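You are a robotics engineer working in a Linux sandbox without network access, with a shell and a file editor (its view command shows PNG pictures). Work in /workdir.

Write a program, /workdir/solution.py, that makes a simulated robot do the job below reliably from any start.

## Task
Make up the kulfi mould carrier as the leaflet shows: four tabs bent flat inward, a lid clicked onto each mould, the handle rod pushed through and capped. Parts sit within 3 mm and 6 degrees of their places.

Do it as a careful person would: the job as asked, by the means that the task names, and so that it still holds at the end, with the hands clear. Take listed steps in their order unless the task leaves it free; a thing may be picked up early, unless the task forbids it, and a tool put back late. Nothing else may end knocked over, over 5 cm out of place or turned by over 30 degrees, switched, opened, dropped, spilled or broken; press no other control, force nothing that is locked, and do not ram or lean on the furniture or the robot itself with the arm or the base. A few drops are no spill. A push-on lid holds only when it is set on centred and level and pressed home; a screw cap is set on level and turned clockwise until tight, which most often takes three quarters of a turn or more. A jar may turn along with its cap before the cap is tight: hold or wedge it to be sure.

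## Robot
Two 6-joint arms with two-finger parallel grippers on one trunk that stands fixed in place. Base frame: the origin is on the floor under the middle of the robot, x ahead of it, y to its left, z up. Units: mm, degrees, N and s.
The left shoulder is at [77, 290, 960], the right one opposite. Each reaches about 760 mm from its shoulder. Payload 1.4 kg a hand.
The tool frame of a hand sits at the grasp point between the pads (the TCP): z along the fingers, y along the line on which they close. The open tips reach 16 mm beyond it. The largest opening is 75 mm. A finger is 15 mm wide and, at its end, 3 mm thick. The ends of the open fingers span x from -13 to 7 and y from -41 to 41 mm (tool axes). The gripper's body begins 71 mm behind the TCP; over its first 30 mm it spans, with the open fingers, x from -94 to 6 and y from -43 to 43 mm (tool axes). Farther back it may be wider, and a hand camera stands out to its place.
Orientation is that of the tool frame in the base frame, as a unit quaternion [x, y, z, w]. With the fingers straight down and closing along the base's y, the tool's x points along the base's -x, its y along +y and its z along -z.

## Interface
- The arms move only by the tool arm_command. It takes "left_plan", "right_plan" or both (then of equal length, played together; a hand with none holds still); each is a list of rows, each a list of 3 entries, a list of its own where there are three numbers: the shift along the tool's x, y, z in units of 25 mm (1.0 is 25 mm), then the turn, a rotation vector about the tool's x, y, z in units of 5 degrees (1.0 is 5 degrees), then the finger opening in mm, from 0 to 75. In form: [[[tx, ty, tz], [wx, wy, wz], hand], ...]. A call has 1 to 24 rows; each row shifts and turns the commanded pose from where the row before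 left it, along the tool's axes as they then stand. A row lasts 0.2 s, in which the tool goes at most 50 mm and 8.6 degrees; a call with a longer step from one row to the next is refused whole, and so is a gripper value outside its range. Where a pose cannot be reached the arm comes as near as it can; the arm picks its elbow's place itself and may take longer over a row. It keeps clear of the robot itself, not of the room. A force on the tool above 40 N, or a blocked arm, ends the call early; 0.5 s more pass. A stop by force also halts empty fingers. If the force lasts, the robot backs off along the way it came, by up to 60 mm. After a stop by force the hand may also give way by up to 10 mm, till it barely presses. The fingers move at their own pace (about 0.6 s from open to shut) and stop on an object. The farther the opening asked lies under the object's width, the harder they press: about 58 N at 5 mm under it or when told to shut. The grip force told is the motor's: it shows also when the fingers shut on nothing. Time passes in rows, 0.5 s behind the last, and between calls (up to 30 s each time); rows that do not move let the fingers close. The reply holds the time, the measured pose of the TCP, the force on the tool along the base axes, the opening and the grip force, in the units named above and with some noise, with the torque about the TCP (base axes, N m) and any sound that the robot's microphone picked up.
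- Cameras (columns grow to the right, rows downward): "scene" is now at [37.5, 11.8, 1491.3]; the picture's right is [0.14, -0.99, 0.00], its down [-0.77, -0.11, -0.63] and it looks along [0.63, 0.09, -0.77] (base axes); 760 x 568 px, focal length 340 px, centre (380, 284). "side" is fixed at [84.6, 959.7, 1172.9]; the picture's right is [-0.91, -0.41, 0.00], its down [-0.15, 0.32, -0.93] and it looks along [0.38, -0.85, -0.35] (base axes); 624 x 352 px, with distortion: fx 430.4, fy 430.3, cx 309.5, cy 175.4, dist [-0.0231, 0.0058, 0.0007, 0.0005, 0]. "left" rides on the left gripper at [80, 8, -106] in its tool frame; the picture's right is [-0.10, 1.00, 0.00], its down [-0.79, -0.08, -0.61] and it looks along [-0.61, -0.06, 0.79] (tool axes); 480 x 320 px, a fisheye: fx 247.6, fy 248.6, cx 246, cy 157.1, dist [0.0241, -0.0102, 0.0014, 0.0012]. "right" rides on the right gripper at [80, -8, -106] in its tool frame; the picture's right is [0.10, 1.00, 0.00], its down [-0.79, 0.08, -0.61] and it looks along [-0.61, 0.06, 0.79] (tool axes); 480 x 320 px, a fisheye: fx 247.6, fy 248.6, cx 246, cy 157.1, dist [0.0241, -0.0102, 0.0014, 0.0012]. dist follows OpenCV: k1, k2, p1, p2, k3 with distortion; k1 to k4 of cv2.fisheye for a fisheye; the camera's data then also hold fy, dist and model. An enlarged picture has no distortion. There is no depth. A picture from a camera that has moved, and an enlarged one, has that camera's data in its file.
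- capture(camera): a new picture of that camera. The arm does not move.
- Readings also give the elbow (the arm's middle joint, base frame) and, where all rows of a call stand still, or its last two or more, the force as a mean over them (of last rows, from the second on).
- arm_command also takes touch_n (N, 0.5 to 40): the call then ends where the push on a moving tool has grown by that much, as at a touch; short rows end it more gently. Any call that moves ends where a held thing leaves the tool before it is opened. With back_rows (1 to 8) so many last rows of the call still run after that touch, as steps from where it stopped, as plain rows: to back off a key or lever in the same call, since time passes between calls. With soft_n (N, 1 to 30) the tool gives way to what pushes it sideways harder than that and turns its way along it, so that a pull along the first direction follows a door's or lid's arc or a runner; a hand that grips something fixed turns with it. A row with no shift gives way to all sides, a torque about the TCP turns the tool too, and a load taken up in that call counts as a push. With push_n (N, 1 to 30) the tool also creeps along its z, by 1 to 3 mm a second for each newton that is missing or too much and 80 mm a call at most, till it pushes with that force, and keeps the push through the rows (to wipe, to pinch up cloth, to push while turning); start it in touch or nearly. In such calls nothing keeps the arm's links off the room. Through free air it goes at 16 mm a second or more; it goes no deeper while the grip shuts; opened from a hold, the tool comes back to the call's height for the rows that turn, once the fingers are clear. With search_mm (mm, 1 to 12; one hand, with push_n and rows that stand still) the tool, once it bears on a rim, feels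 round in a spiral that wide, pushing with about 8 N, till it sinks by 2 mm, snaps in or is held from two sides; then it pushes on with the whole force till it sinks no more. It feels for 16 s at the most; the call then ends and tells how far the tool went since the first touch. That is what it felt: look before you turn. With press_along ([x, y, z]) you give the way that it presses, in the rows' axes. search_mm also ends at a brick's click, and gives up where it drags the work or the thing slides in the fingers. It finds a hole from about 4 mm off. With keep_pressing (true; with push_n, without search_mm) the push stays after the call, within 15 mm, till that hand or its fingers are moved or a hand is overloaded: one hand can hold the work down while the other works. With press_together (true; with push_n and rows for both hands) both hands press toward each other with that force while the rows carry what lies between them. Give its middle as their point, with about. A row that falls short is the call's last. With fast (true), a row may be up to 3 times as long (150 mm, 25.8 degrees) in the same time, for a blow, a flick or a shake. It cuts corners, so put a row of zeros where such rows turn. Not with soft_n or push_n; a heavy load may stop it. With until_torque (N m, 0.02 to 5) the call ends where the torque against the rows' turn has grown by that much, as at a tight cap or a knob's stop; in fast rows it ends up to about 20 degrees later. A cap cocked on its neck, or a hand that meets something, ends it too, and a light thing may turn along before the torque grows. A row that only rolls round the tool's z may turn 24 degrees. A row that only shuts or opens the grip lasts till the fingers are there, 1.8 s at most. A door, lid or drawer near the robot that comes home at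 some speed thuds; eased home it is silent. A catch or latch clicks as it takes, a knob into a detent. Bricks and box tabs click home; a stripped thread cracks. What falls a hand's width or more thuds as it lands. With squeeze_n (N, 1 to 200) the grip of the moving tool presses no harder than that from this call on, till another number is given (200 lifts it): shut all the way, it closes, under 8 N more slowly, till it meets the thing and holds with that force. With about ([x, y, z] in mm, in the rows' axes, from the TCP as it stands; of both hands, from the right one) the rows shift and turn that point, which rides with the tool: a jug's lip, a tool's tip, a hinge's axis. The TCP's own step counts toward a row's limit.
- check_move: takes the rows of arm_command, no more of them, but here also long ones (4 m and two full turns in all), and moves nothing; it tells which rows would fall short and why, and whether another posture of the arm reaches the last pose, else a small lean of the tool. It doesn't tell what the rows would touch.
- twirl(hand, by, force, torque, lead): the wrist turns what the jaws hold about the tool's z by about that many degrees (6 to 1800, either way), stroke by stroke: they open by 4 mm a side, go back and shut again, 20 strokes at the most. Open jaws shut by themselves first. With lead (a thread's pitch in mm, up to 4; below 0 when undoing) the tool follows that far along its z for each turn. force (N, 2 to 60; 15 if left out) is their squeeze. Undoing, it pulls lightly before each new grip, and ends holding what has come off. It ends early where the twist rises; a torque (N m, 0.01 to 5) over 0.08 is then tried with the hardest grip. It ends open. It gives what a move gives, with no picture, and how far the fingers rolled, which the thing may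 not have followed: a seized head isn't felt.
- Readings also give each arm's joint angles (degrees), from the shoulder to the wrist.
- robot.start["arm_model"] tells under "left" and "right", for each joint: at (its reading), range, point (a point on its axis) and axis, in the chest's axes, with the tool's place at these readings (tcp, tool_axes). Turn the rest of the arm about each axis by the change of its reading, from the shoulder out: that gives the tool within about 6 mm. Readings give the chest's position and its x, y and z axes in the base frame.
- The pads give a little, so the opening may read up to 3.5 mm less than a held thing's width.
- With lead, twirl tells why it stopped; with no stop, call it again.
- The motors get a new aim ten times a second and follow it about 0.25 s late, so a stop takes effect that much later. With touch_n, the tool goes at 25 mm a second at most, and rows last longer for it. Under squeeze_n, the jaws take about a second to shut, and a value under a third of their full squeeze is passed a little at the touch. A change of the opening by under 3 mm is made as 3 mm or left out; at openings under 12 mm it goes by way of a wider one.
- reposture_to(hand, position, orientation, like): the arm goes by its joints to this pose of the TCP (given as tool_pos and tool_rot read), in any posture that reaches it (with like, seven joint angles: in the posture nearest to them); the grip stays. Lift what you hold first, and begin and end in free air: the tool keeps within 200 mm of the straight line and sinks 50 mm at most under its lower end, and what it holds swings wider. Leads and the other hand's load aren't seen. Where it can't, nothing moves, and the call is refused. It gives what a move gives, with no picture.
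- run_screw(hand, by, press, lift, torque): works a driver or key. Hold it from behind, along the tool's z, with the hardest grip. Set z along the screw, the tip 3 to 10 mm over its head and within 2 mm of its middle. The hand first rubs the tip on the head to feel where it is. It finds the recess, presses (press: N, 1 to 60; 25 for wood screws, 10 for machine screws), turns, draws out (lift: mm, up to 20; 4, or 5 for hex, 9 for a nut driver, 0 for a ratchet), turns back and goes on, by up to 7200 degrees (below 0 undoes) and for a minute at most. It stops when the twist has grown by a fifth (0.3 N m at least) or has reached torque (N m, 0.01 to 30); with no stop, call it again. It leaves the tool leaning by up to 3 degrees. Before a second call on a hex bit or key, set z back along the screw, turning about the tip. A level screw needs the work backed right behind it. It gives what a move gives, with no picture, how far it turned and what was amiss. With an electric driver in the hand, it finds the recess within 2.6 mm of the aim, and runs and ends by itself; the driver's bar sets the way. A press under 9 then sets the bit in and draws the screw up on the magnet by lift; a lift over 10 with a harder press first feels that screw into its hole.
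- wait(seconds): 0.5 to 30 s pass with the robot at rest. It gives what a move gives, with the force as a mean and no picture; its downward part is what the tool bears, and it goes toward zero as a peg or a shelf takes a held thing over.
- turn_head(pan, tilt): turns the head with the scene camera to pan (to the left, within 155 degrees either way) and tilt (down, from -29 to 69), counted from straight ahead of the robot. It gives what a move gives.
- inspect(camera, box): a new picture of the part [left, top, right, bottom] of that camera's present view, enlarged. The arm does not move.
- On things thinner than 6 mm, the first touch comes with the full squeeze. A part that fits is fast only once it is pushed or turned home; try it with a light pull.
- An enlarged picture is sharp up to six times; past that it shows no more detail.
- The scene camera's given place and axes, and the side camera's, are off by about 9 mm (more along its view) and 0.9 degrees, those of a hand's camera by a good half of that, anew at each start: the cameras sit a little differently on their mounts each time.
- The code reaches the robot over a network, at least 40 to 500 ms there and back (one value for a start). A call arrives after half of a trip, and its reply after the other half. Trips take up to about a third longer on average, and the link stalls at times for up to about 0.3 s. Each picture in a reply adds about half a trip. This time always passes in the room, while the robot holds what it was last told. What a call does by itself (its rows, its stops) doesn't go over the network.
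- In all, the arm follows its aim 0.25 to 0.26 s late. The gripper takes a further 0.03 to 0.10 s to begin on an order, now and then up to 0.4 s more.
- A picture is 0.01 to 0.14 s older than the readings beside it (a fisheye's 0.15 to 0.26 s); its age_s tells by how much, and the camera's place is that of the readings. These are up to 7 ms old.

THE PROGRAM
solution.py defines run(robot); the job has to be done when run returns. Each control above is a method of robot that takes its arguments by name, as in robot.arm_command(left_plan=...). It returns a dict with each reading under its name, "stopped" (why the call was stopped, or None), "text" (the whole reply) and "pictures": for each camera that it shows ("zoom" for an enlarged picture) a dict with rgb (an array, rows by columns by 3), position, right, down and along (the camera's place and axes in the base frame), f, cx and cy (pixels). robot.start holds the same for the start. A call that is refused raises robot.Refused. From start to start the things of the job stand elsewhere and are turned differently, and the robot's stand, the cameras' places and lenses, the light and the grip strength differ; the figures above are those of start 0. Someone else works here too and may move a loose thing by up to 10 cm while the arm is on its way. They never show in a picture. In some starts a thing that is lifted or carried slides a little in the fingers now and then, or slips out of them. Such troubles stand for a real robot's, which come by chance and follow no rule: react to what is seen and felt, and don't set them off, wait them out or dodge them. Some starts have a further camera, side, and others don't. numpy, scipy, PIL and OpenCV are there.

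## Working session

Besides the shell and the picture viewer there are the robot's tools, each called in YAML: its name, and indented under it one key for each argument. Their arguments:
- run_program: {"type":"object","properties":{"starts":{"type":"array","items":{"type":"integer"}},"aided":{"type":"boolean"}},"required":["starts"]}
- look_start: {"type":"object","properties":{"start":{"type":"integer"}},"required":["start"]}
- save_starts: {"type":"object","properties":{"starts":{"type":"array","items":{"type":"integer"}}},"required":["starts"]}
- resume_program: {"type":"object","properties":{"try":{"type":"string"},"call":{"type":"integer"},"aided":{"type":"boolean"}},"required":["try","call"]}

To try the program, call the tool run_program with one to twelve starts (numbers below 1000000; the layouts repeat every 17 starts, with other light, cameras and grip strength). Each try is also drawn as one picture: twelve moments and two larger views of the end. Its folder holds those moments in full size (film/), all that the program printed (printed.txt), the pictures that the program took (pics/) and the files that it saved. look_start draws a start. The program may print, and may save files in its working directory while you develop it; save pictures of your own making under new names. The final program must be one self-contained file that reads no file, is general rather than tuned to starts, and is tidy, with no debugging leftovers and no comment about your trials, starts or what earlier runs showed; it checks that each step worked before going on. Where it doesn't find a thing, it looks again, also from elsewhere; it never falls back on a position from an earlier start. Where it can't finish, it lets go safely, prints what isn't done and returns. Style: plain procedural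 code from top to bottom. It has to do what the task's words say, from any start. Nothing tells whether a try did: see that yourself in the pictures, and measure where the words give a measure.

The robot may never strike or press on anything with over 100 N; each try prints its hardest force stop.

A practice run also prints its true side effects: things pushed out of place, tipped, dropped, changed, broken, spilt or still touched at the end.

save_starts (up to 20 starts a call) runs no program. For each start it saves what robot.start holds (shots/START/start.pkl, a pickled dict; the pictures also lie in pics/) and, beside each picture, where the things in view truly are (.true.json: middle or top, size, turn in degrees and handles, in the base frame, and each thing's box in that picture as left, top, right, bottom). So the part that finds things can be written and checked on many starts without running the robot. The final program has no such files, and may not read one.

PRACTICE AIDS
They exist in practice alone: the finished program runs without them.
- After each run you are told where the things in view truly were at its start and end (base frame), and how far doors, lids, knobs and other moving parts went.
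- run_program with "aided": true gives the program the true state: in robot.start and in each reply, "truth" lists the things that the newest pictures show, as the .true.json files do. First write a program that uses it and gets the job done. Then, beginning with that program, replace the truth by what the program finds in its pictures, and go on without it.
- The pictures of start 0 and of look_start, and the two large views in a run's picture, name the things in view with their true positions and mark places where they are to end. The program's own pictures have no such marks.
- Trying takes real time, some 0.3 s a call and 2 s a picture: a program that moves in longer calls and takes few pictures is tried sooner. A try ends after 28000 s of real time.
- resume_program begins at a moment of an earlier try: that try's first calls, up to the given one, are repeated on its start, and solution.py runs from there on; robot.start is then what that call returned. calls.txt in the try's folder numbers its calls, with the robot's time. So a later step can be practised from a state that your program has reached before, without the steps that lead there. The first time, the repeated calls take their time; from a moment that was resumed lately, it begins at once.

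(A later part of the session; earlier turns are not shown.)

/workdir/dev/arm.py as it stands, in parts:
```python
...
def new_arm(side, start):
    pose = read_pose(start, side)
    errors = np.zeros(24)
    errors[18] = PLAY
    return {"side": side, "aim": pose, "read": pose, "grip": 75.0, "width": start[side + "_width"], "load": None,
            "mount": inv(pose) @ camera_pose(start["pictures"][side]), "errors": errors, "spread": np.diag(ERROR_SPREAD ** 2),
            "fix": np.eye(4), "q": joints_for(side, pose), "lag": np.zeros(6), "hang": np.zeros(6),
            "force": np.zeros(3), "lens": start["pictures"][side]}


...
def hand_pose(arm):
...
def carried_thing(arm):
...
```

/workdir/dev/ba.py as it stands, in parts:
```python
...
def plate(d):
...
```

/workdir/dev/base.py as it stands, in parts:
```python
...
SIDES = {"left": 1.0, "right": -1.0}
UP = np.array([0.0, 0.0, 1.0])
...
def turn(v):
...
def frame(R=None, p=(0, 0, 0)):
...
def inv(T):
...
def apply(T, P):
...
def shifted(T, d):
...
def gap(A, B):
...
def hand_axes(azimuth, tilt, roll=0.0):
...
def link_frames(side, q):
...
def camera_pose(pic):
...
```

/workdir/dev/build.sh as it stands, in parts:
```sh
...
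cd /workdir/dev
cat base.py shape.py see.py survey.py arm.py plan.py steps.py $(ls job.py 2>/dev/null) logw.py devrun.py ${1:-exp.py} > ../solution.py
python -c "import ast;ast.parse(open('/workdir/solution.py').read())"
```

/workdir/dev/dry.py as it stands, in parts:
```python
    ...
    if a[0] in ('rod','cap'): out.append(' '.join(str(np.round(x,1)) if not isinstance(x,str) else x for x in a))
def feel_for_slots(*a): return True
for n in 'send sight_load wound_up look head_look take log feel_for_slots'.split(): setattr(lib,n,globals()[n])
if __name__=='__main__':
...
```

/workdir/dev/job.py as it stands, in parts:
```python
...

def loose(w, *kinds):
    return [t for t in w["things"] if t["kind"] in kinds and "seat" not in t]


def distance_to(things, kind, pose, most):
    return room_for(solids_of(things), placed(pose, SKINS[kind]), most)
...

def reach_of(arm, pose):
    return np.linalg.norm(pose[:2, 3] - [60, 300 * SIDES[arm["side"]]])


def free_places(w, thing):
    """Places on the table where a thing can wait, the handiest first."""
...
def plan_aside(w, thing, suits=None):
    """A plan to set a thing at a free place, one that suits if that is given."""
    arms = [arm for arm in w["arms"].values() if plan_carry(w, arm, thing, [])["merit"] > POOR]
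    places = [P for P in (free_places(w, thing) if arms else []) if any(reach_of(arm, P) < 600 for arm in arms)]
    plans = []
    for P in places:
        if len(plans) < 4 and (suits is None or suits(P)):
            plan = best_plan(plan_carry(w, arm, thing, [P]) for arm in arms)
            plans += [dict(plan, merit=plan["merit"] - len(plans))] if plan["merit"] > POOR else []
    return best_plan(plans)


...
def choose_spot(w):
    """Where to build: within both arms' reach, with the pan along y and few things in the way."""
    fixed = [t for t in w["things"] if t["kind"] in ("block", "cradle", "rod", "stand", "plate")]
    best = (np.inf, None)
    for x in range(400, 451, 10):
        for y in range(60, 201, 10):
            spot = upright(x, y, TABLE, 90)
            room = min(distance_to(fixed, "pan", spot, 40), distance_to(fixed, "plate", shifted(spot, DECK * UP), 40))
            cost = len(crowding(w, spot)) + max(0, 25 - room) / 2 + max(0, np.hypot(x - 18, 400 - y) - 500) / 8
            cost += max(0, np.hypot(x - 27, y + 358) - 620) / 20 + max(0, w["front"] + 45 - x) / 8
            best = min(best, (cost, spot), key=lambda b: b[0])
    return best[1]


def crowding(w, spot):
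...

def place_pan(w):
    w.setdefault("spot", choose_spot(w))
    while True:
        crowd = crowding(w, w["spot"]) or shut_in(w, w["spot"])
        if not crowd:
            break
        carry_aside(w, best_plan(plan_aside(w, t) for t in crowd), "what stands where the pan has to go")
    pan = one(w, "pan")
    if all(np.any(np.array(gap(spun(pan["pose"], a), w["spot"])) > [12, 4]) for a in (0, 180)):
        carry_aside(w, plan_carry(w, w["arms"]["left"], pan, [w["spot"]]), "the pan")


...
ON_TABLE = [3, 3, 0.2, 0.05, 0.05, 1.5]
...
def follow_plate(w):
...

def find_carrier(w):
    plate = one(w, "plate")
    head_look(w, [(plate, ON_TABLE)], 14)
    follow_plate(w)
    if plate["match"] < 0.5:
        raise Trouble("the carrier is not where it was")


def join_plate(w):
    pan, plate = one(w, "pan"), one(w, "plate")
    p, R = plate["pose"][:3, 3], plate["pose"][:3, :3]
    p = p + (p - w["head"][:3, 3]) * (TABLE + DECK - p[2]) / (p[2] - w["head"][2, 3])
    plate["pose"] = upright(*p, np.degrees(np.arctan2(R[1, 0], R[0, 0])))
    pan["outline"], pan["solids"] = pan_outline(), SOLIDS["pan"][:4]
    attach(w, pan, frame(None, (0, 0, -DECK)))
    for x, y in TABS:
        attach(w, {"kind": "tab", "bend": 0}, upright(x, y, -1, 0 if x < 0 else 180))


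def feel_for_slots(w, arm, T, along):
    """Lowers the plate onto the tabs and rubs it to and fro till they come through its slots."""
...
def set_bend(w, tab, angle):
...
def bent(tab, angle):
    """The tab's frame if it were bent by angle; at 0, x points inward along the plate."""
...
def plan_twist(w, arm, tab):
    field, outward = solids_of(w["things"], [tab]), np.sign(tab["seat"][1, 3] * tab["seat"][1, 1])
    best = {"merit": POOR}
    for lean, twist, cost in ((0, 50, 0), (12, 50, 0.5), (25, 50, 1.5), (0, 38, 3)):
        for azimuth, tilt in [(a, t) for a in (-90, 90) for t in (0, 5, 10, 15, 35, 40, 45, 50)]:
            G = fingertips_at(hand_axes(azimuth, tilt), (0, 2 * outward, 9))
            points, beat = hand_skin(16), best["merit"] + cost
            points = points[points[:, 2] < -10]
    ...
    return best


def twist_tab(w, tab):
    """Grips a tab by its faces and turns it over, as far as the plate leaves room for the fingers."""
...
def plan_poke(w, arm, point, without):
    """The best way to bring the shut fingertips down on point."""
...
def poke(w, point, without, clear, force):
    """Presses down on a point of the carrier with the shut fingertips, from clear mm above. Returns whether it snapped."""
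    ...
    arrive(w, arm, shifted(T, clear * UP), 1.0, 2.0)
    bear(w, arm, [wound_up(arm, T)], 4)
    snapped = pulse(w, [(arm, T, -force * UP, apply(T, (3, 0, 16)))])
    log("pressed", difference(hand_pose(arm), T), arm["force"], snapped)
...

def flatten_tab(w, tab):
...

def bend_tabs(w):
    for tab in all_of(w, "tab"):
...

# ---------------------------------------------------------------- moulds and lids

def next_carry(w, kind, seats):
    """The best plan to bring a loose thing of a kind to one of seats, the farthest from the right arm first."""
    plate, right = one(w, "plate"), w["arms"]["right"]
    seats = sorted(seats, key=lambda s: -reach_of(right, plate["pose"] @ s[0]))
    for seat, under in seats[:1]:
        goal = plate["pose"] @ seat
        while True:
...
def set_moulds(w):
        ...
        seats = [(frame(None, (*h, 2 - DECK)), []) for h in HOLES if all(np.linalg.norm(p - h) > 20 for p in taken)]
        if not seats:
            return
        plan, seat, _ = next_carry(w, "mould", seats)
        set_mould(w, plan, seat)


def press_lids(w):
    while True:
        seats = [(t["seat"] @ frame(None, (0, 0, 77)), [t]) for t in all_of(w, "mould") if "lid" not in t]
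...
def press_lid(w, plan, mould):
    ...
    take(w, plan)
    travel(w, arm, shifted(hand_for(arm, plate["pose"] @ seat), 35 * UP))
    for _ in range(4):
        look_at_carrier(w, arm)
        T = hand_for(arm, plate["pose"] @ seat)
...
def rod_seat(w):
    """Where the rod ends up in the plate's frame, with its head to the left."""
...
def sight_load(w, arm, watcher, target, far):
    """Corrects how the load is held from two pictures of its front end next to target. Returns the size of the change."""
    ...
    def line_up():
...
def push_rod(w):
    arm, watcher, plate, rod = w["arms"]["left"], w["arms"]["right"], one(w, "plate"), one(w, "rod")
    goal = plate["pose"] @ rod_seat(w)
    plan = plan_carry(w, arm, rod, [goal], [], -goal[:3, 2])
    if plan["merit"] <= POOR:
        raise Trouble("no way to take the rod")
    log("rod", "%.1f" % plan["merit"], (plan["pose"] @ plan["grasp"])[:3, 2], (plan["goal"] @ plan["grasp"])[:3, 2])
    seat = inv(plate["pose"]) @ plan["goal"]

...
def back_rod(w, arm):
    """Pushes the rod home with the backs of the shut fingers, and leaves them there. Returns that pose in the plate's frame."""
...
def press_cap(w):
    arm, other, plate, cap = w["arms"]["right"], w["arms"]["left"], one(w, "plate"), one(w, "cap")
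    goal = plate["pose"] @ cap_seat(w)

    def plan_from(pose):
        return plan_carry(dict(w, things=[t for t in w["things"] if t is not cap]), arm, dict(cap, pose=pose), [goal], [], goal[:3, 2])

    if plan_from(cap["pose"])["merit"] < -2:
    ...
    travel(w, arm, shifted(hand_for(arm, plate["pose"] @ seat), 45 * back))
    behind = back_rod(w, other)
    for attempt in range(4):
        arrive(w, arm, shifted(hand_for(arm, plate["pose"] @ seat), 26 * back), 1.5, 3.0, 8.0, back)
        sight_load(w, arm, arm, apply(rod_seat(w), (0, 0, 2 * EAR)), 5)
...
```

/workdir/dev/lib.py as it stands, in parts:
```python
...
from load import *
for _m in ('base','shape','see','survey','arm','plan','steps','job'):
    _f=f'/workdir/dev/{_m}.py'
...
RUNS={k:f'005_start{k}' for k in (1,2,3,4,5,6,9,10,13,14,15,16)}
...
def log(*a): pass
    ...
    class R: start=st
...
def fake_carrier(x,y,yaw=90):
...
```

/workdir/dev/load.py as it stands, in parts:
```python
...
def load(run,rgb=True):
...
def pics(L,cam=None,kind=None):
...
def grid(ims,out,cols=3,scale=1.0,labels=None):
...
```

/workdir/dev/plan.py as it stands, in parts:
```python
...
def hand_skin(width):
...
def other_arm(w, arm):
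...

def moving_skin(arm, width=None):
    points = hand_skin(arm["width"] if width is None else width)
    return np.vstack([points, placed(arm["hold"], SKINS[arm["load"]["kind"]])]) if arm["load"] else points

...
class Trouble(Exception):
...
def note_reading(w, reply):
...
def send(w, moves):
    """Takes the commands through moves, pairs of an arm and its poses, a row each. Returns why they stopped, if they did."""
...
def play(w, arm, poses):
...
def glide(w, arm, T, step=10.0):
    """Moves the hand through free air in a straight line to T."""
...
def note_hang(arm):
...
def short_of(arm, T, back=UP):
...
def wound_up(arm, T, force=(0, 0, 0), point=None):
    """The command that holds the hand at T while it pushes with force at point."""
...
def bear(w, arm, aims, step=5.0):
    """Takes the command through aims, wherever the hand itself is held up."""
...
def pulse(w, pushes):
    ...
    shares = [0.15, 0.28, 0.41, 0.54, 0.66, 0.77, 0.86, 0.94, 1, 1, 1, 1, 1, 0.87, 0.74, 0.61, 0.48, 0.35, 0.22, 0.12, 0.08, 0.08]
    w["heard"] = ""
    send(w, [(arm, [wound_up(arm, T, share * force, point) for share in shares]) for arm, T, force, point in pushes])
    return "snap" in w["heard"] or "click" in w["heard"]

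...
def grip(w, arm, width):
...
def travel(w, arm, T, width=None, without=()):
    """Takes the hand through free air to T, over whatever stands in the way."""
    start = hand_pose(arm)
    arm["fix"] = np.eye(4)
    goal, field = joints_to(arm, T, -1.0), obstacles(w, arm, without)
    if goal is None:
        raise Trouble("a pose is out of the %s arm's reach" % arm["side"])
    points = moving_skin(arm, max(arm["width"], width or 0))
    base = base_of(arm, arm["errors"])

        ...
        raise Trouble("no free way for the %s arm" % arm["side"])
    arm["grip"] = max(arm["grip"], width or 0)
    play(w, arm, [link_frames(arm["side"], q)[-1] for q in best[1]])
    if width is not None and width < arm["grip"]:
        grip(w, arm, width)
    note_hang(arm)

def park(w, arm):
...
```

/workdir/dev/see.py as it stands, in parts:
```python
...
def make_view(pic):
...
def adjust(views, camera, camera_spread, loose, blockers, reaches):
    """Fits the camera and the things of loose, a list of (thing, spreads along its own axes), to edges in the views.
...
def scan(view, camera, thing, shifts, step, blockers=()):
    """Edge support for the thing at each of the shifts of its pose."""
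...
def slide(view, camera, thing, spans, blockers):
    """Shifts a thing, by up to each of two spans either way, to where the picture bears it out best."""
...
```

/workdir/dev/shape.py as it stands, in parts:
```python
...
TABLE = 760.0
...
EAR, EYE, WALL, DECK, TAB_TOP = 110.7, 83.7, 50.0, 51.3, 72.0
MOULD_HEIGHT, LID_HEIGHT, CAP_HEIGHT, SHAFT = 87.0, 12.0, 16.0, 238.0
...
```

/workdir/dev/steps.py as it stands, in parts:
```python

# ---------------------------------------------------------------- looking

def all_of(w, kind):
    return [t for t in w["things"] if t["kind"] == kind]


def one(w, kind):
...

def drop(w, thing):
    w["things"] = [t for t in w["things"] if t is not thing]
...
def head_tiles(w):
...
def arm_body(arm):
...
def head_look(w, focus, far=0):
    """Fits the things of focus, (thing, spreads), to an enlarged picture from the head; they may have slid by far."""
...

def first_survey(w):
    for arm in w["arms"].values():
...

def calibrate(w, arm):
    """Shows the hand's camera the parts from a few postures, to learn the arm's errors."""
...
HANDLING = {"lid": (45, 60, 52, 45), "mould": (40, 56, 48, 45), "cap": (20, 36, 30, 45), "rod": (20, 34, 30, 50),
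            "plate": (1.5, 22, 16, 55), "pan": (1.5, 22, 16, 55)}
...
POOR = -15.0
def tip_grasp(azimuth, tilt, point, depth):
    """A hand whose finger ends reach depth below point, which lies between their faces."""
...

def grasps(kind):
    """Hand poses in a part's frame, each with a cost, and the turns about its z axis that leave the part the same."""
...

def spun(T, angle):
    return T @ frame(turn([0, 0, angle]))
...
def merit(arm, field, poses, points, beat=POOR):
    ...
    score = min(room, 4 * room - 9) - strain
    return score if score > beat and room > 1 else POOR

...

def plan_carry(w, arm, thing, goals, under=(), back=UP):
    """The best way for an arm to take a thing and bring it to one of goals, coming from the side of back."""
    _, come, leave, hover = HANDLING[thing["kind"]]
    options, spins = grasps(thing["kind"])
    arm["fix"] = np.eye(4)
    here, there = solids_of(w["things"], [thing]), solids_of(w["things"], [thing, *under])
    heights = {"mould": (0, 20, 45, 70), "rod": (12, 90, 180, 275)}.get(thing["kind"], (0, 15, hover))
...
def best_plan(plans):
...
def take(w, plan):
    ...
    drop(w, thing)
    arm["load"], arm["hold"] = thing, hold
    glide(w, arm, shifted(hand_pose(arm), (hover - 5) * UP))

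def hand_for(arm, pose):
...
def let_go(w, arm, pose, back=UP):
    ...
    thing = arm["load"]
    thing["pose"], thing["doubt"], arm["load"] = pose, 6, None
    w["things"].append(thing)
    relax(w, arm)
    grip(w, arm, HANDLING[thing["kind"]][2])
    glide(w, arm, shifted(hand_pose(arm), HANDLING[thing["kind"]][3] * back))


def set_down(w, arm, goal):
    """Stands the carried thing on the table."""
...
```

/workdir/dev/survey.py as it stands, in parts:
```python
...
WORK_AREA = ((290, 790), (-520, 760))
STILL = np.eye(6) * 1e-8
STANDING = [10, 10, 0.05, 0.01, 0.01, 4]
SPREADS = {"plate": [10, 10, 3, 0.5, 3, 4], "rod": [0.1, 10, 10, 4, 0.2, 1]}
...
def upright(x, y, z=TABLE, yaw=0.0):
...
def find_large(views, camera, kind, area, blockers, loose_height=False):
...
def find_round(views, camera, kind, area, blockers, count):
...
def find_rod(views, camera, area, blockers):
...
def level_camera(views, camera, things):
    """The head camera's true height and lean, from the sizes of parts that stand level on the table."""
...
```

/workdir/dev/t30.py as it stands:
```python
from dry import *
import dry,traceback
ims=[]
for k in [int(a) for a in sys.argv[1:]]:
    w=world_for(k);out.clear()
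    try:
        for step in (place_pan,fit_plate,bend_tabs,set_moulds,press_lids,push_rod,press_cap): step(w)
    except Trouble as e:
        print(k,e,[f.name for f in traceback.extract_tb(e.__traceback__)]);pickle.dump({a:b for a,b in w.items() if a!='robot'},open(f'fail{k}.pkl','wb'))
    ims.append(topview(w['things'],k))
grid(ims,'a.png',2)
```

```bash
cd /workdir/dev; python - <<'E'
p=open('plan.py').read()
p=p.replace('''    points = moving_skin(arm, max(arm["width"], width or 0))
''','''    if width is not None and width != arm["grip"]:
        grip(w, arm, width)
    points = moving_skin(arm)
''')
p=p.replace('''    arm["grip"] = max(arm["grip"], width or 0)
    play(w, arm, [link_frames(arm["side"], q)[-1] for q in best[1]])
    if width is not None and width < arm["grip"]:
        grip(w, arm, width)
''','''    play(w, arm, [link_frames(arm["side"], q)[-1] for q in best[1]])
''')
p=p.replace('''def moving_skin(arm, width=None):
    points = hand_skin(arm["width"] if width is None else width)
''','''def moving_skin(arm):
    points = hand_skin(arm["width"])
''')
open('plan.py','w').write(p)
E
cat > t33.py <<'E'
from lib import *
for x in [int(a) for a in sys.argv[1:]]:
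    row=[]
    for y in range(40,221,20):
        w=fake_carrier(x,y);m=[]
        for tab in all_of(w,'tab'):
            m.append(best_plan(plan_twist(w,arm,tab) for arm in w['arms'].values())['merit'])
        pk=min(best_plan(plan_poke(w,arm,apply(bent(tab,0),(15,0,3)),[tab]) for arm in w['arms'].values())['merit'] for tab in all_of(w,'tab'))
        row.append('%d:%.0f/%.0f'%(y,min(m),pk))
    print(x,*row,flush=True)
E
export OMP_NUM_THREADS=1; python t33.py 380 400 420 > d1.txt & python t33.py 440 460 480 > d2.txt; wait; cat d1.txt d2.txt
```

```text
380 40:5/8 60:4/8 80:6/8 100:6/7 120:6/7 140:6/7 160:6/7 180:6/7 200:7/6 220:6/6
400 40:3/8 60:4/8 80:4/8 100:6/7 120:6/7 140:6/7 160:6/7 180:6/7 200:7/6 220:6/6
420 40:-6/8 60:-15/8 80:4/7 100:4/7 120:6/7 140:6/7 160:6/7 180:6/6 200:7/6 220:6/6
440 40:-15/8 60:-15/6 80:-15/5 100:4/6 120:4/6 140:6/7 160:6/6 180:6/6 200:7/6 220:6/6
460 40:-15/5 60:-15/5 80:-15/5 100:-15/5 120:4/5 140:4/6 160:6/6 180:6/6 200:7/6 220:6/6
480 40:-15/4 60:-15/5 80:-15/5 100:-15/5 120:-15/4 140:-15/5 160:4/6 180:4/6 200:6/6 220:6/6
```

```bash
cd /workdir/dev; ls ../runs/016_start0/*.pkl ../runs/015_start0/*.pkl; python - <<'E'
from lib import *
for run in ('015_start0','016_start0','020_start0'):
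    L=load(run);print(run,[(p['n'],p['rgb'].shape[:2]) for p in pics(L) if p['rgb'].shape[1]>500][:30])
E
grep -n "twist\|pressed" ../runs/016_start0/notes.txt | cut -c1-60 | head -20
```

```text
../runs/015_start0/ck_cal_73.50_192.8_197.9.pkl
../runs/015_start0/ck_pan_209.40_424.5_199.4.pkl
../runs/015_start0/ck_plate_244.40_415.4_199.5.pkl
../runs/015_start0/heads.pkl
../runs/015_start0/log.pkl
../runs/015_start0/looks.pkl
../runs/016_start0/ck_tabs_421.30_190.0_199.4.pkl
../runs/016_start0/log.pkl
../runs/016_start0/looks.pkl
015_start0 [(4, (568, 760)), (5, (568, 760)), (6, (568, 760)), (7, (568, 760)), (107, (568, 760)), (110, (568, 760)), (118, (568, 760)), (129, (568, 760))]
016_start0 [(10, (568, 760)), (35, (568, 760)), (57, (568, 760)), (84, (568, 760)), (101, (568, 760))]
020_start0 [(150, (568, 760))]
1:[0] twist left 5.8 0 50 [ 0.    0.57 -0.82]
3:[6] twisted [-0.31  1.87  0.26  0.19  0.24  0.34] [-1.7  1
10:[24] twist left 5.8 0 38 [ 0.    0.09 -1.  ]
12:[31] twisted [-1.14  2.77  0.73 -0.1   0.43  0.17] [-0.6 
19:[47] twist left 6.9 0 50 [ 0.   -0.64 -0.77]
21:[53] twisted [ 0.54 -2.67 -0.48  0.15 -0.22 -0.32] [0.1 0
28:[70] twist left 7.5 12 50 [ 0.   -0.09 -1.  ]
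30:[80] twisted [ 0.57 -3.07  0.83  0.84 -0.38 -0.34] [ 0.3 
```

```bash
cd /workdir/dev; cat > t34.py <<'E'
from lib import *
np.set_printoptions(precision=2,suppress=True,linewidth=170)
w=pickle.load(open(glob.glob('/workdir/runs/015_start0/ck_plate*')[0],'rb'));ims=[]
for run,ns in (('015_start0',(129,)),('016_start0',(10,35,57,101))):
    P={p['n']:p for p in pics(load(run))}
    for n in ns:
        v=make_view(P[n]);plate=one(w,'plate');slide(v,w['head'],plate,14*np.eye(3)[:2],[])
        adjust([v],w['head'],STILL,[(plate,ON_TABLE)],[plate],(6,4,3,2,1.5,1,1));follow_plate(w)
        for tab in all_of(w,'tab'):
            shifts=np.array([(x,y,z) for x in(-1,0,1) for y in(-1,0,1) for z in (0,1)],float)
            s=[scan(v,w['head'],{'kind':'tab','pose':bent(tab,a)},shifts,0.8,[plate]).max() for a in range(0,91,10)]
            print(run[:3],n,np.argmax(s)*10,np.array(s))
        ims.append(v['rgb'])
grid(ims,'a.png',3,0.6)
E
python t34.py
```

```text
015 129 10 [0.09 0.45 0.31 0.06 0.1  0.32 0.24 0.12 0.19 0.22]
015 129 30 [ 0.01  0.03  0.02  0.35  0.24  0.23  0.03 -0.11 -0.05  0.01]
015 129 0 [ 0.02  0.02  0.    0.    0.01  0.01  0.    0.    0.   -0.  ]
015 129 90 [ 0.06  0.   -0.05 -0.03  0.01 -0.   -0.05 -0.04 -0.01  0.07]
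016 10 50 [0.07 0.26 0.28 0.09 0.3  0.52 0.05 0.   0.02 0.01]
016 10 20 [-0.02  0.11  0.32  0.28  0.03  0.    0.    0.    0.    0.  ]
016 10 0 [ 0.33  0.16 -0.09 -0.08 -0.05 -0.01  0.01 -0.    0.01  0.04]
016 10 40 [-0.06  0.    0.06  0.1   0.11  0.05  0.03 -0.03  0.1   0.08]
016 35 80 [0.07 0.28 0.33 0.04 0.01 0.13 0.24 0.44 0.57 0.31]
016 35 20 [ 0.    0.21  0.49  0.36  0.46 -0.06 -0.08 -0.07 -0.07 -0.06]
016 35 0 [0.55 0.24 0.07 0.03 0.02 0.01 0.02 0.01 0.04 0.02]
016 35 0 [ 0.37  0.11  0.04  0.03 -0.   -0.   -0.   -0.    0.    0.  ]
016 57 40 [ 0.1  -0.01  0.02  0.12  0.22  0.21  0.15  0.06  0.05  0.02]
016 57 90 [ 0.    0.    0.   -0.   -0.    0.    0.    0.01  0.11  0.3 ]
016 57 40 [ 0.23 -0.01  0.11  0.31  0.55  0.38  0.05  0.01  0.    0.01]
016 57 0 [ 0.32  0.09  0.06  0.03 -0.   -0.   -0.   -0.   -0.    0.  ]
016 101 80 [0.08 0.27 0.34 0.07 0.01 0.12 0.24 0.43 0.57 0.3 ]
016 101 80 [0.09 0.25 0.29 0.07 0.01 0.08 0.19 0.34 0.45 0.27]
016 101 0 [0.35 0.02 0.   0.01 0.07 0.16 0.26 0.3  0.33 0.26]
016 101 80 [ 0.25 -0.02  0.01  0.01  0.05  0.1   0.18  0.24  0.26  0.22]
```

View /workdir/dev/a.png

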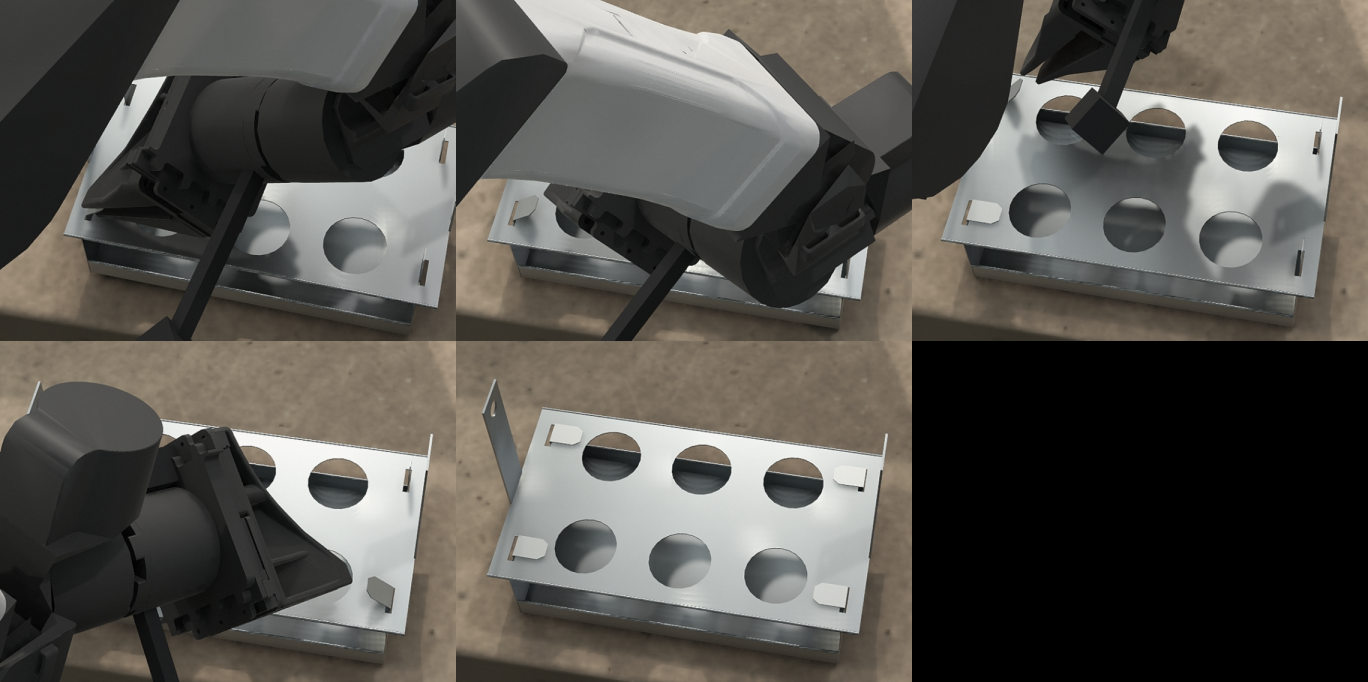

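```bash
cd /workdir/dev; cat > t35.py <<'E'
from lib import *
np.set_printoptions(precision=2,suppress=True,linewidth=170)
w=pickle.load(open(glob.glob('/workdir/runs/015_start0/ck_plate*')[0],'rb'));ims=[]
for run,n in (('016_start0',101),('025_start0',106),('020_start0',150)):
    P={p['n']:p for p in pics(load(run))}
    v=make_view(P[n]);plate=one(w,'plate');slide(v,w['head'],plate,14*np.eye(3)[:2],[])
    adjust([v],w['head'],STILL,[(plate,ON_TABLE)],[plate],(6,4,3,2,1.5,1,1));follow_plate(w)
    for tab in all_of(w,'tab'):
        t={'kind':'tab','pose':shifted(bent(tab,90),2.5*UP)}
        adjust([v],w['head'],STILL,[(t,[3,0.3,2,0.1,0.1,0.1])],[],(3,2,1.5,1,1))
        print(n,apply(inv(bent(tab,0)),t['pose'][:3,3]),t['match'])
E
python t35.py
```

```text
101 [-1.09  0.03  4.76] 1.0
101 [-1.25  0.02  4.43] 1.0
101 [-3.29 -0.04  4.11] 0.8333333333333334
101 [-1.71 -0.02  3.78] 0.6666666666666666
106 [-2.3   0.03  5.86] 1.0
106 [-1.7  -0.05  0.75] 0.9166666666666666
106 [-2.13 -0.05  4.87] 1.0
106 [-1.93 -0.03  4.51] 0.9166666666666666
150 [-1.02  0.04  5.56] 1.0
150 [-0.75  0.03  5.09] 0.75
150 [ 2.04 -0.04  4.64] 0.6666666666666666
150 [-3.28 -0.03  4.3 ] 0.75
```

```bash
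cd /workdir/dev; python - <<'E'
s=open('steps.py').read()
# ---- survey
old=s[s.index('def first_survey('):s.index('def calibrate(')]
new='''def heading(pose, axis=0):
    return np.degrees(np.arctan2(pose[1, axis], pose[0, axis]))


def around(pose, far):
    return [(c - far, c + far) for c in pose[:2, 3]]


def missing(w, kind):
    return COUNTS[kind] - len(all_of(w, kind)) - sum(arm["load"] is not None and arm["load"]["kind"] == kind for arm in w["arms"].values())


def add_found(w, views, camera, area, blockers):
    """Searches pictures for the small parts that are not accounted for."""
    for kind in ("mould", "lid", "rod", "cap"):
        count, known = missing(w, kind), all_of(w, kind)
        if count > 0 and kind == "rod":
            found = [t for t in [find_rod(views, camera, area, w["things"] + blockers)] if t]
        else:
            found = find_round(views, camera, kind, area, w["things"] + blockers, 6) if count > 0 else []
        w["things"] += [t for t in found if all(np.linalg.norm((t["pose"] - k["pose"])[:2, 3]) > 25 for k in known)][:count]


def settle_in_block(w):
    """Moulds that the head saw over a hole of the block stand in that hole, on its floor."""
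    for mould, block in [(m, b) for m in loose(w, "mould") for b in all_of(w, "block")]:
        mouth = apply(mould["pose"], (0, 0, MOULD_HEIGHT))
        mouth += (w["head"][:3, 3] - mouth) * (TABLE + 6 - mould["pose"][2, 3]) / (w["head"][2, 3] - mouth[2])
        if (abs(apply(inv(block["pose"]), mouth)[:2]) < (85, 55)).all():
            mould["pose"] = upright(*mouth[:2], TABLE + 6)


def first_survey(w):
    for arm in w["arms"].values():
        park(w, arm)
    w["robot"].turn_head(pan=10, tilt=55)
    w["wide"] = make_view(w["robot"].capture(camera="scene")["pictures"]["scene"])
    w["head"] = camera_pose(w["wide"])
    views = head_tiles(w)
    areas = {"pan": ((360, 690), (-150, 450)), "block": ((430, 720), (-380, 150)), "plate": ((380, 690), (180, 740))}
    things = [t for t in (find_large(views, w["head"], kind, area, [], True) for kind, area in areas.items()) if t]
    w["head"] = level_camera(views, w["head"], things)
    for kind, area in (("leaflet", ((500, 780), (0, 520))), ("beam", ((360, 660), (-680, -200)))):
        things += [t for t in [find_large([w["wide"]], w["head"], kind, area, things)] if t]
    w["things"] = things
    add_found(w, views, w["head"], WORK_AREA, [])
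    settle_in_block(w)
    for kind, under, axis in (("plate", "stand", 0), ("rod", "cradle", 2)):
        w["things"] += [{"kind": under, "pose": upright(*t["pose"][:2, 3], TABLE, heading(t["pose"], axis))} for t in all_of(w, kind)]
    w["front"] = min(t["pose"][0, 3] for t in w["things"] if t["kind"] in ("lid", "cap", "mould", "rod"))


'''
s=s.replace(old,new)
s=s.replace('''def drop(w, thing):''','''def loose(w, *kinds):
    return [t for t in w["things"] if t["kind"] in kinds and "seat" not in t]


def drop(w, thing):''')
s=s.replace('''# ---------------------------------------------------------------- looking

''','''# ---------------------------------------------------------------- looking

COUNTS = {"pan": 1, "plate": 1, "mould": 6, "lid": 6, "rod": 1, "cap": 1}


''')
# ---- fine grasps
old=s[s.index('def grasps('):s.index('def spun(')]
new='''def grasps(kind, fine=False):
    """Hand poses in a part's frame, each with a cost, and the turns about its z axis that leave the part the same."""
    spins = range(0, 360, 4 if fine else 12)
    if kind == "lid":
        return [(tip_grasp(0, t, (0, 0, 8), 6.5), t / 12) for t in (range(24, 53, 2) if fine else (10, 20, 30, 38, 45, 50))], spins
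    if kind == "cap":
        return [(tip_grasp(0, t, (0, 0, 11), 7), t / 12) for t in (range(24, 53, 2) if fine else (0, 10, 20, 30, 40, 48))], spins
    if kind == "mould":
        tilts = range(34, 71, 3) if fine else (10, 20, 30, 40, 48, 55, 61)
        return [(frame(hand_axes(0, t), (0, 0, 80)) @ frame(None, (0, 0, -4 - t / 15)), t / 12) for t in tilts], spins
    if kind == "rod":
        axes = [(turn([0, 90 + t, 0]) @ turn([0, 0, 180]), t) for t in (0, 12, 24)]
        return [(frame(R, (7, 0, -7 * np.tan(np.radians(t))) - R @ (6, 0, 16)), t / 12) for R, t in axes], range(0, 360, 8)
    point = (EAR, 0, 72) if kind == "plate" else (100, 0, 42)
    return [(frame(hand_axes(a, t), point), abs(t - 15) / 12) for a in (-90, 90) for t in (0, 15, 25, 35, 45)], (0, 180)


'''
s=s.replace(old,new)
s=s.replace('''def plan_carry(w, arm, thing, goals, under=(), back=UP):''','''def reach_of(arm, pose):
    return np.linalg.norm(pose[:2, 3] - [60, 300 * SIDES[arm["side"]]])


def plan_carry(w, arm, thing, goals, under=(), back=UP):''')
s=s.replace('''    options, spins = grasps(thing["kind"])
    arm["fix"] = np.eye(4)
''','''    options, spins = grasps(thing["kind"], thing.get("awkward", False))
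    arm["fix"] = np.eye(4)
''')
s=s.replace('''    best = {"merit": POOR}
    for G, cost in options:
        if 9 - cost > best["merit"]:''','''    best = {"merit": POOR}
    for G, cost in options if reach_of(arm, thing["pose"]) < 760 else ():
        if 9 - cost > best["merit"]:''')
s=s.replace('return score if score > beat and room > 1 else POOR','return score if score > beat and room > 0 else POOR')
s=s.replace('''    arm["load"], arm["hold"] = thing, hold
''','''    arm["load"], arm["hold"], thing["home"] = thing, hold, thing["pose"]
''')
s=s.replace('''    thing["pose"], thing["doubt"], arm["load"] = pose, 6, None
''','''    thing["pose"], thing["doubt"], thing["awkward"], arm["load"] = pose, 6, False, None
''')
s=s.replace('''    glide(w, arm, shifted(hand_pose(arm), HANDLING[thing["kind"]][3] * back))
''','''    arm["hover"] = None
    glide(w, arm, shifted(hand_pose(arm), HANDLING[thing["kind"]][3] * back))
''')
open('steps.py','w').write(s)

p=open('plan.py').read()
p=p.replace('''    start = hand_pose(arm)
    arm["fix"] = np.eye(4)
''','''    start = hand_pose(arm)
    arm["fix"], arm["hover"] = np.eye(4), None
''')
p=p.replace('''for q in best[1]])
    note_hang(arm)
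''','''for q in best[1]])
    note_hang(arm)
    arm["hover"] = T
''')
p=p.replace('''    w["heard"] = ""
    send(w, [(arm, [wound_up''','''    send(w, [(arm, [wound_up''')
open('plan.py','w').write(p)
a=open('arm.py').read()
a=a.replace('''"force": np.zeros(3), "lens"''','''"force": np.zeros(3), "hover": None, "lens"''')
open('arm.py','w').write(a)

j=open('job.py').read()
j=j.replace('''def loose(w, *kinds):
    return [t for t in w["things"] if t["kind"] in kinds and "seat" not in t]


''','').replace('''def reach_of(arm, pose):
    return np.linalg.norm(pose[:2, 3] - [60, 300 * SIDES[arm["side"]]])


''','')
j=j.replace('''    arms = [arm for arm in w["arms"].values() if plan_carry(w, arm, thing, [])["merit"] > POOR]
''','''    arms = [arm for arm in w["arms"].values() if plan_carry(w, arm, thing, [])["merit"] > POOR]
    if not arms and not thing.get("awkward"):
        thing["awkward"] = True
        return plan_aside(w, thing, suits)
''')
j=j.replace('''cost = len(crowding(w, spot)) + max(0, 25 - room) / 2 + max(0, np.hypot(x - 18, 400 - y) - 500) / 8
            cost += max(0, np.hypot(x - 27, y + 358) - 620) / 20 + max(0, w["front"] + 45 - x) / 8''','''cost = len(crowding(w, spot)) + max(0, 25 - room) / 2 + max(0, x - y - 315) / 4
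            cost += max(0, np.hypot(x - 27, y + 358) - 620) / 20 + max(0, w["front"] + 40 - x) / 12''')
j=j.replace('''def place_pan(w):
''','''def place_pan(w):
    if "seat" in one(w, "pan"):
        return
''')
j=j.replace('''    w.setdefault("spot", choose_spot(w))
''','''    w["spot"] = w["spot"] if "spot" in w else choose_spot(w)
''')
j=j.replace('''one(w, "pan"), one(w, "plate")
    plan = plan_carry(w, arm, plate,''','''one(w, "pan"), one(w, "plate")
    if "seat" in pan:
        return
    plan = plan_carry(w, arm, plate,''')
j=j.replace('''upright(*p, np.degrees(np.arctan2(R[1, 0], R[0, 0])))''','''upright(*p, heading(plate["pose"]))''').replace('''    p, R = plate["pose"][:3, 3], plate["pose"][:3, :3]
''','''    p = plate["pose"][:3, 3]
''')
old=j[j.index('def bend_tabs('):j.index('# ---------------------------------------------------------------- moulds and lids')]
new='''def seen_bend(view, camera, tab):
    """The bend of a tab that a picture bears out best, or 0 if it shows none."""
    nudges = np.array([(x, y, z) for x in (-1, 0, 1) for y in (-1, 0, 1) for z in (-1, 0, 1)], float)
    poses = {a: shifted(bent(tab, a) @ frame(None, (0, 0, -1.5)), 4.5 * np.sin(np.radians(a)) * UP) for a in range(30, 91, 10)}
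    support = {a: scan(view, camera, {"kind": "tab", "pose": P}, nudges, 0.8).max() for a, P in poses.items()}
    log("tab seen", np.array(list(support.values())))
    return max(support, key=support.get) if max(support.values()) > 0.13 else 0


def bend_tabs(w):
    tabs = [t for t in all_of(w, "tab") if not t.get("fast")]
    for _ in range(3):
        for tab in tabs:
            if tab["bend"] < 35:
                twist_tab(w, tab)
            if tab["bend"] < 90:
                flatten_tab(w, tab)
        for arm in w["arms"].values() if tabs else ():
            park(w, arm)
        view = find_carrier(w) if tabs else None
        for tab in tabs:
            angle = seen_bend(view, w["head"], tab)
            tab["fast"] = angle >= 80
            set_bend(w, tab, 90 if tab["fast"] else angle)
        tabs = [t for t in tabs if not t["fast"]]


'''
j=j.replace(old,new)
j=j.replace('''    head_look(w, [(plate, ON_TABLE)], 14)
    follow_plate(w)
    if plate["match"] < 0.5:
        raise Trouble("the carrier is not where it was")
''','''    view = head_look(w, [(plate, ON_TABLE)], 14)
    follow_plate(w)
    if plate["match"] < 0.5:
        raise Trouble("the carrier is not where it was")
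    return view
''')
j=j.replace('''    plate, right = one(w, "plate"), w["arms"]["right"]
''','''    plate, right = one(w, "plate"), w["arms"]["right"]
    if not loose(w, kind):
        raise Trouble("a %s is missing" % kind)
''')
j=j.replace('''        if not seats:
            return
        plan, seat, under = next_carry(w, "lid", seats)
        press_lid(w, plan, under[0])
''','''        if not seats:
            break
        plan, seat, under = next_carry(w, "lid", seats)
        press_lid(w, plan, under[0])
    for lid in all_of(w, "lid"):
        if not lid["fast"]:
            lid["fast"] = poke(w, apply(lid["pose"], (0, 0, LID_HEIGHT)), [lid], 12, 32)
''')
j=j.replace('''    travel(w, arm, shifted(hand_for(arm, plate["pose"] @ seat), 35 * UP))
''','''    travel(w, arm, shifted(hand_for(arm, plate["pose"] @ seat), 35 * UP))
    w["heard"] = ""
''')
j=j.replace('''    bear(w, arm, [wound_up(arm, T)], 4)
    snapped''','''    w["heard"] = ""
    bear(w, arm, [wound_up(arm, T)], 4)
    snapped''')
j=j.replace('''    behind = back_rod(w, other)
''','''    behind = back_rod(w, other)
    w["heard"] = ""
''')
j=j.replace('''        find_carrier(w)
        T, back = line_up()
        log("eye"''','''        find_carrier(w)
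        if short_of(arm, *line_up()) < -4:
            sight_load(w, arm, watcher, target, 3)
        T, back = line_up()
        log("eye"''')
j=j.replace('''one(w, "plate"), one(w, "rod")
    goal = plate["pose"] @ rod_seat(w)
    plan''','''one(w, "plate"), one(w, "rod")
    if rod is None:
        raise Trouble("the rod is missing")
    if "seat" in rod:
        return
    goal = plate["pose"] @ rod_seat(w)
    plan''')
j=j.replace('''one(w, "plate"), one(w, "cap")
    goal''','''one(w, "plate"), one(w, "cap")
    if cap is None:
        raise Trouble("the cap is missing")
    if "seat" in cap:
        return
    goal''')
open('job.py','w').write(j)
open('main.py','w').write('''

# ---------------------------------------------------------------- when something has gone amiss

def still_held(arm):
    return arm["load"] is not None and abs(arm["width"] - HANDLING[arm["load"]["kind"]][0] + 1) < 4


def back_out(w, arm):
    """Takes a hand back the way it came, to where it last stood in free air."""
    if arm["load"] and not still_held(arm):
        w["lost"], arm["load"] = carried_thing(arm), None
    if not arm["load"] and arm["grip"] < 16 and arm["width"] > 0.5:
        grip(w, arm, arm["width"] + 8)
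    if arm["hover"] is not None and gap(arm["hover"], hand_pose(arm))[0] > 8:
        glide(w, arm, arm["hover"], 8.0)


def shows(views, camera, thing, blockers):
    """Whether the pictures show a thing at or near its place; it is moved to fit."""
    seen = dict(thing)
    adjust(views, camera, STILL, [(seen, np.minimum(SPREADS.get(thing["kind"], STANDING), 4))], blockers, [5, 4, 3, 2, 1.5, 1.5])
    if seen["match"] > 0.6:
        thing["pose"] = seen["pose"]
    return seen["match"] > 0.6 or seen["seen"] < 10


def survey_again(w):
    views, arms = head_tiles(w), [part for arm in w["arms"].values() for part in arm_body(arm)]
    if "seat" in (one(w, "pan") or {}):
        find_carrier(w)
    for kind in ("pan", "plate") if "seat" not in (one(w, "pan") or {}) else ():
        last = one(w, kind) or w["lost"]
        if not (one(w, kind) and shows(views, w["head"], last, w["things"] + arms)):
            drop(w, last)
            w["things"] += [t for t in [find_large(views, w["head"], kind, around(last["pose"], 150), w["things"] + arms)] if t]
    for thing in loose(w, "mould", "lid", "cap", "rod"):
        if not shows(views, w["head"], thing, w["things"] + arms):
            drop(w, thing)
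    add_found(w, views, w["head"], WORK_AREA, arms)
    settle_in_block(w)
    log("surveyed", {k: missing(w, k) for k in COUNTS if missing(w, k)})


def recover(w):
    note_reading(w, w["robot"].wait(seconds=1))
    for arm in w["arms"].values():
        back_out(w, arm)
    for arm in w["arms"].values():
        if arm["load"]:
            park(w, other_arm(w, arm))
            set_down(w, arm, arm["load"]["home"])
    for arm in w["arms"].values():
        park(w, arm)
    survey_again(w)


def make_up(w):
    for kind in ("pan", "plate"):
        if missing(w, kind):
            raise Trouble("the %s is missing" % kind)
    for step in (place_pan, fit_plate, bend_tabs, set_moulds, press_lids, push_rod, press_cap):
        step(w)
    for arm in w["arms"].values():
        park(w, arm)
''')
E
sed -i 's/\$(ls job.py 2>\/dev\/null)/job.py main.py/' build.sh; sed -i "s/'steps','job')/'steps','job','main')/" lib.py
python - <<'E'
d=open('/workdir/dev/dry.py').read()
d=d.replace("def feel_for_slots(*a): return True","def feel_for_slots(*a): return True\ndef seen_bend(*a): return 90").replace("take log feel_for_slots","take log feel_for_slots seen_bend")
open('/workdir/dev/dry.py','w').write(d)
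E
export OMP_NUM_THREADS=1; python dry.py 0 1 9 2 3 4 5 > d1.txt 2>&1 & python dry.py 6 14 16 10 13 15 > d2.txt 2>&1; wait; cat d1.txt d2.txt | sed 's/ | Lpla.*\(|.*|.*|.*|\)$/ ...\1/; s/rod 6.*Lrod//; s/cap [0-9].*Rcap/Rcap/' | cut -c1-400
```

```text
0 19s Rlid10/8>(388,-380) Llid10/8>(388,320) Rlid20/6>(388,-280) Lpan15/9>(430,120) ...| Llid10/7 Rlid38/6 Llid20/6 Rlid20/5 Rlid30/6 Rlid20/6 | 0/6 | Lcap30/6>(388,-80) Rcap0/2 |
1 19s Rlid10/8>(335,-320) Rlid10/7>(375,-400) Lmou20/7>(415,-80) Lpan15/9>(400,160) ...| Llid10/7 Rlid38/6 Llid20/6 Rlid30/6 Rlid30/2 Rlid20/6 | 0/7 | Lcap0/9>(355,-40) Rcap0/2 |
9 20s Lmou10/8>(350,320) Rlid10/8>(350,-100) Rlid10/8>(350,-280) Rlid20/7>(430,-340) Lpan15/8>(400,120) ...| Llid10/7 Rlid30/6 Rlid30/6 Rlid20/7 Rlid20/7 Rlid45/3 | 8/6 | Lcap0/5>(390,-80) Rcap0/2 |
2 14s Llid10/7>(366,340) Lpan15/7>(400,130) | Lpla16/7 | Lt5.8 Lp7.3 Lt7.0 Lp8.9 Lt6.7 Rp8.1 Lt8.1 Lp7.9 | Rmou40/5 Rmou40/5 Rmou30/6 Rmou40/5 Lmou55/0 Rmou55/3 | Llid10/7 Llid10/7 Llid20/7 Rlid20/7 Rlid20/7 Rlid30/3 | 16/6 | TROUBLE no way to move the cap to the right hand
3 16s Rlid10/8>(419,-280) Lmou10/8>(379,340) Rlid10/8>(419,-380) Lpan15/8>(420,110) ...| Llid10/7 Rlid30/6 Rlid30/6 Rlid20/7 Rlid20/7 Rlid10/8 | 8/6 | Lcap10/7>(379,-100) Rcap0/2 |
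4 13s Rlid10/8>(387,-400) Rcap0/6>(387,-180) Lpan15/8>(400,70) ...| Llid20/6 Rlid20/7 Rlid20/7 Rlid20/7 Rlid10/8 Rlid10/7 | 0/6 | Rcap0/2 |
5 23s Rlid10/8>(420,-300) Rlid20/7>(360,-380) Llid10/8>(360,360) Lmou10/7>(480,360) Lpan15/6>(410,130) ...| Llid10/7 Llid10/7 Rlid30/6 Rlid20/6 Rlid20/6 Rlid45/3 | 0/6 | Lcap20/7>(380,-80) Rcap0/2 |
6 15s Lcap0/6>(392,-80) Rmou40/6>(432,-380) Lpan15/6>(430,150) ...| Llid10/5 Rlid38/6 Llid20/5 Llid10/2 Rlid30/6 Rlid20/6 | 8/7 | Rcap0/2 |
14 18s Rmou30/6>(355,-260) Rlid30/6>(375,-360) Lpan15/9>(440,140) ...| Llid10/7 Rlid38/6 Llid20/6 Llid20/6 Rlid30/6 Rlid20/6 | 0/6 | Lcap0/9>(355,-60) Rcap0/2 |
16 12s Llid10/8>(350,480) Lpan15/8>(400,80) ...| Llid10/8 Rlid30/6 Llid20/7 Rlid20/7 Rlid20/7 Rlid10/7 | 0/6 | Lcap10/7>(350,-120) Rcap0/2 |
10 19s Lmou10/8>(373,300) Rlid10/8>(373,-300) Rmou20/7>(433,-360) Lpan15/8>(400,90) ...| Llid20/6 Rlid30/6 Rlid30/6 Rlid20/7 Llid30/5 Rlid45/-13>(433,-160) Rlid10/8 | 8/6 | Lcap20/7>(353,-120) Rcap0/2 |
13 14s Rlid10/8>(402,-320) Rmou20/7>(362,-400) Lmou10/8>(362,460) Lpan15/8>(410,100) | Lpla15/7 | Rt6.0l25 Lp7.4 Lt5.6short Lp9.0 Lt6.6 Rp8.0 Lt7.4l12 Lp7.0 | Lmou10/8 Rmou30/6 Rmou30/6 Lmou40/2 Rmou40/5 Rmou55/4 | Llid10/7 Rlid30/6 Llid20/7 Rlid20/7 Rlid20/7 TROUBLE no way to move a lid to the carrier
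15 14s Lcap0/9>(379,320) Rlid10/8>(359,-300) Rlid20/7>(419,-380) Lmou20/7>(399,380) Lpan15/8>(400,120) | Lpla15/7 | Rt6.0l25 Lp7.4 Lt7.0 Lp9.0 Lt6.7 Rp8.0 Lt7.6 Lp7.7 | Lmou10/8 Rmou30/6 Rmou30/6 Rmou20/7 Lmou30/5 Rmou55/4 TROUBLE no free way for the right arm
```

```bash
cd /workdir/dev; OMP_NUM_THREADS=1 python t30.py 15 2; cp a.png b.png; python - <<'E'
from lib import *
ims=[]
for k in (2,3,6,9):
    P=pics(load(RUNS[k]));Z=[p for p in P if p['rgb'].shape[1]>700]
    ims.append(Z[3]['rgb'][100:,:])
P={p['n']:p for p in pics(load('025_start0'))}
ims+=[P[4]['rgb'],cv2.cvtColor(cv2.imread('b.png'),cv2.COLOR_BGR2RGB)[:,:750]]
grid(ims,'a.png',3,0.8)
E
```

```text
15 no free way for the right arm ['<module>', 'set_moulds', 'set_mould', 'take', 'take', 'travel']
2 no way to move the cap to the right hand ['<module>', 'press_cap', 'carry_aside']
```

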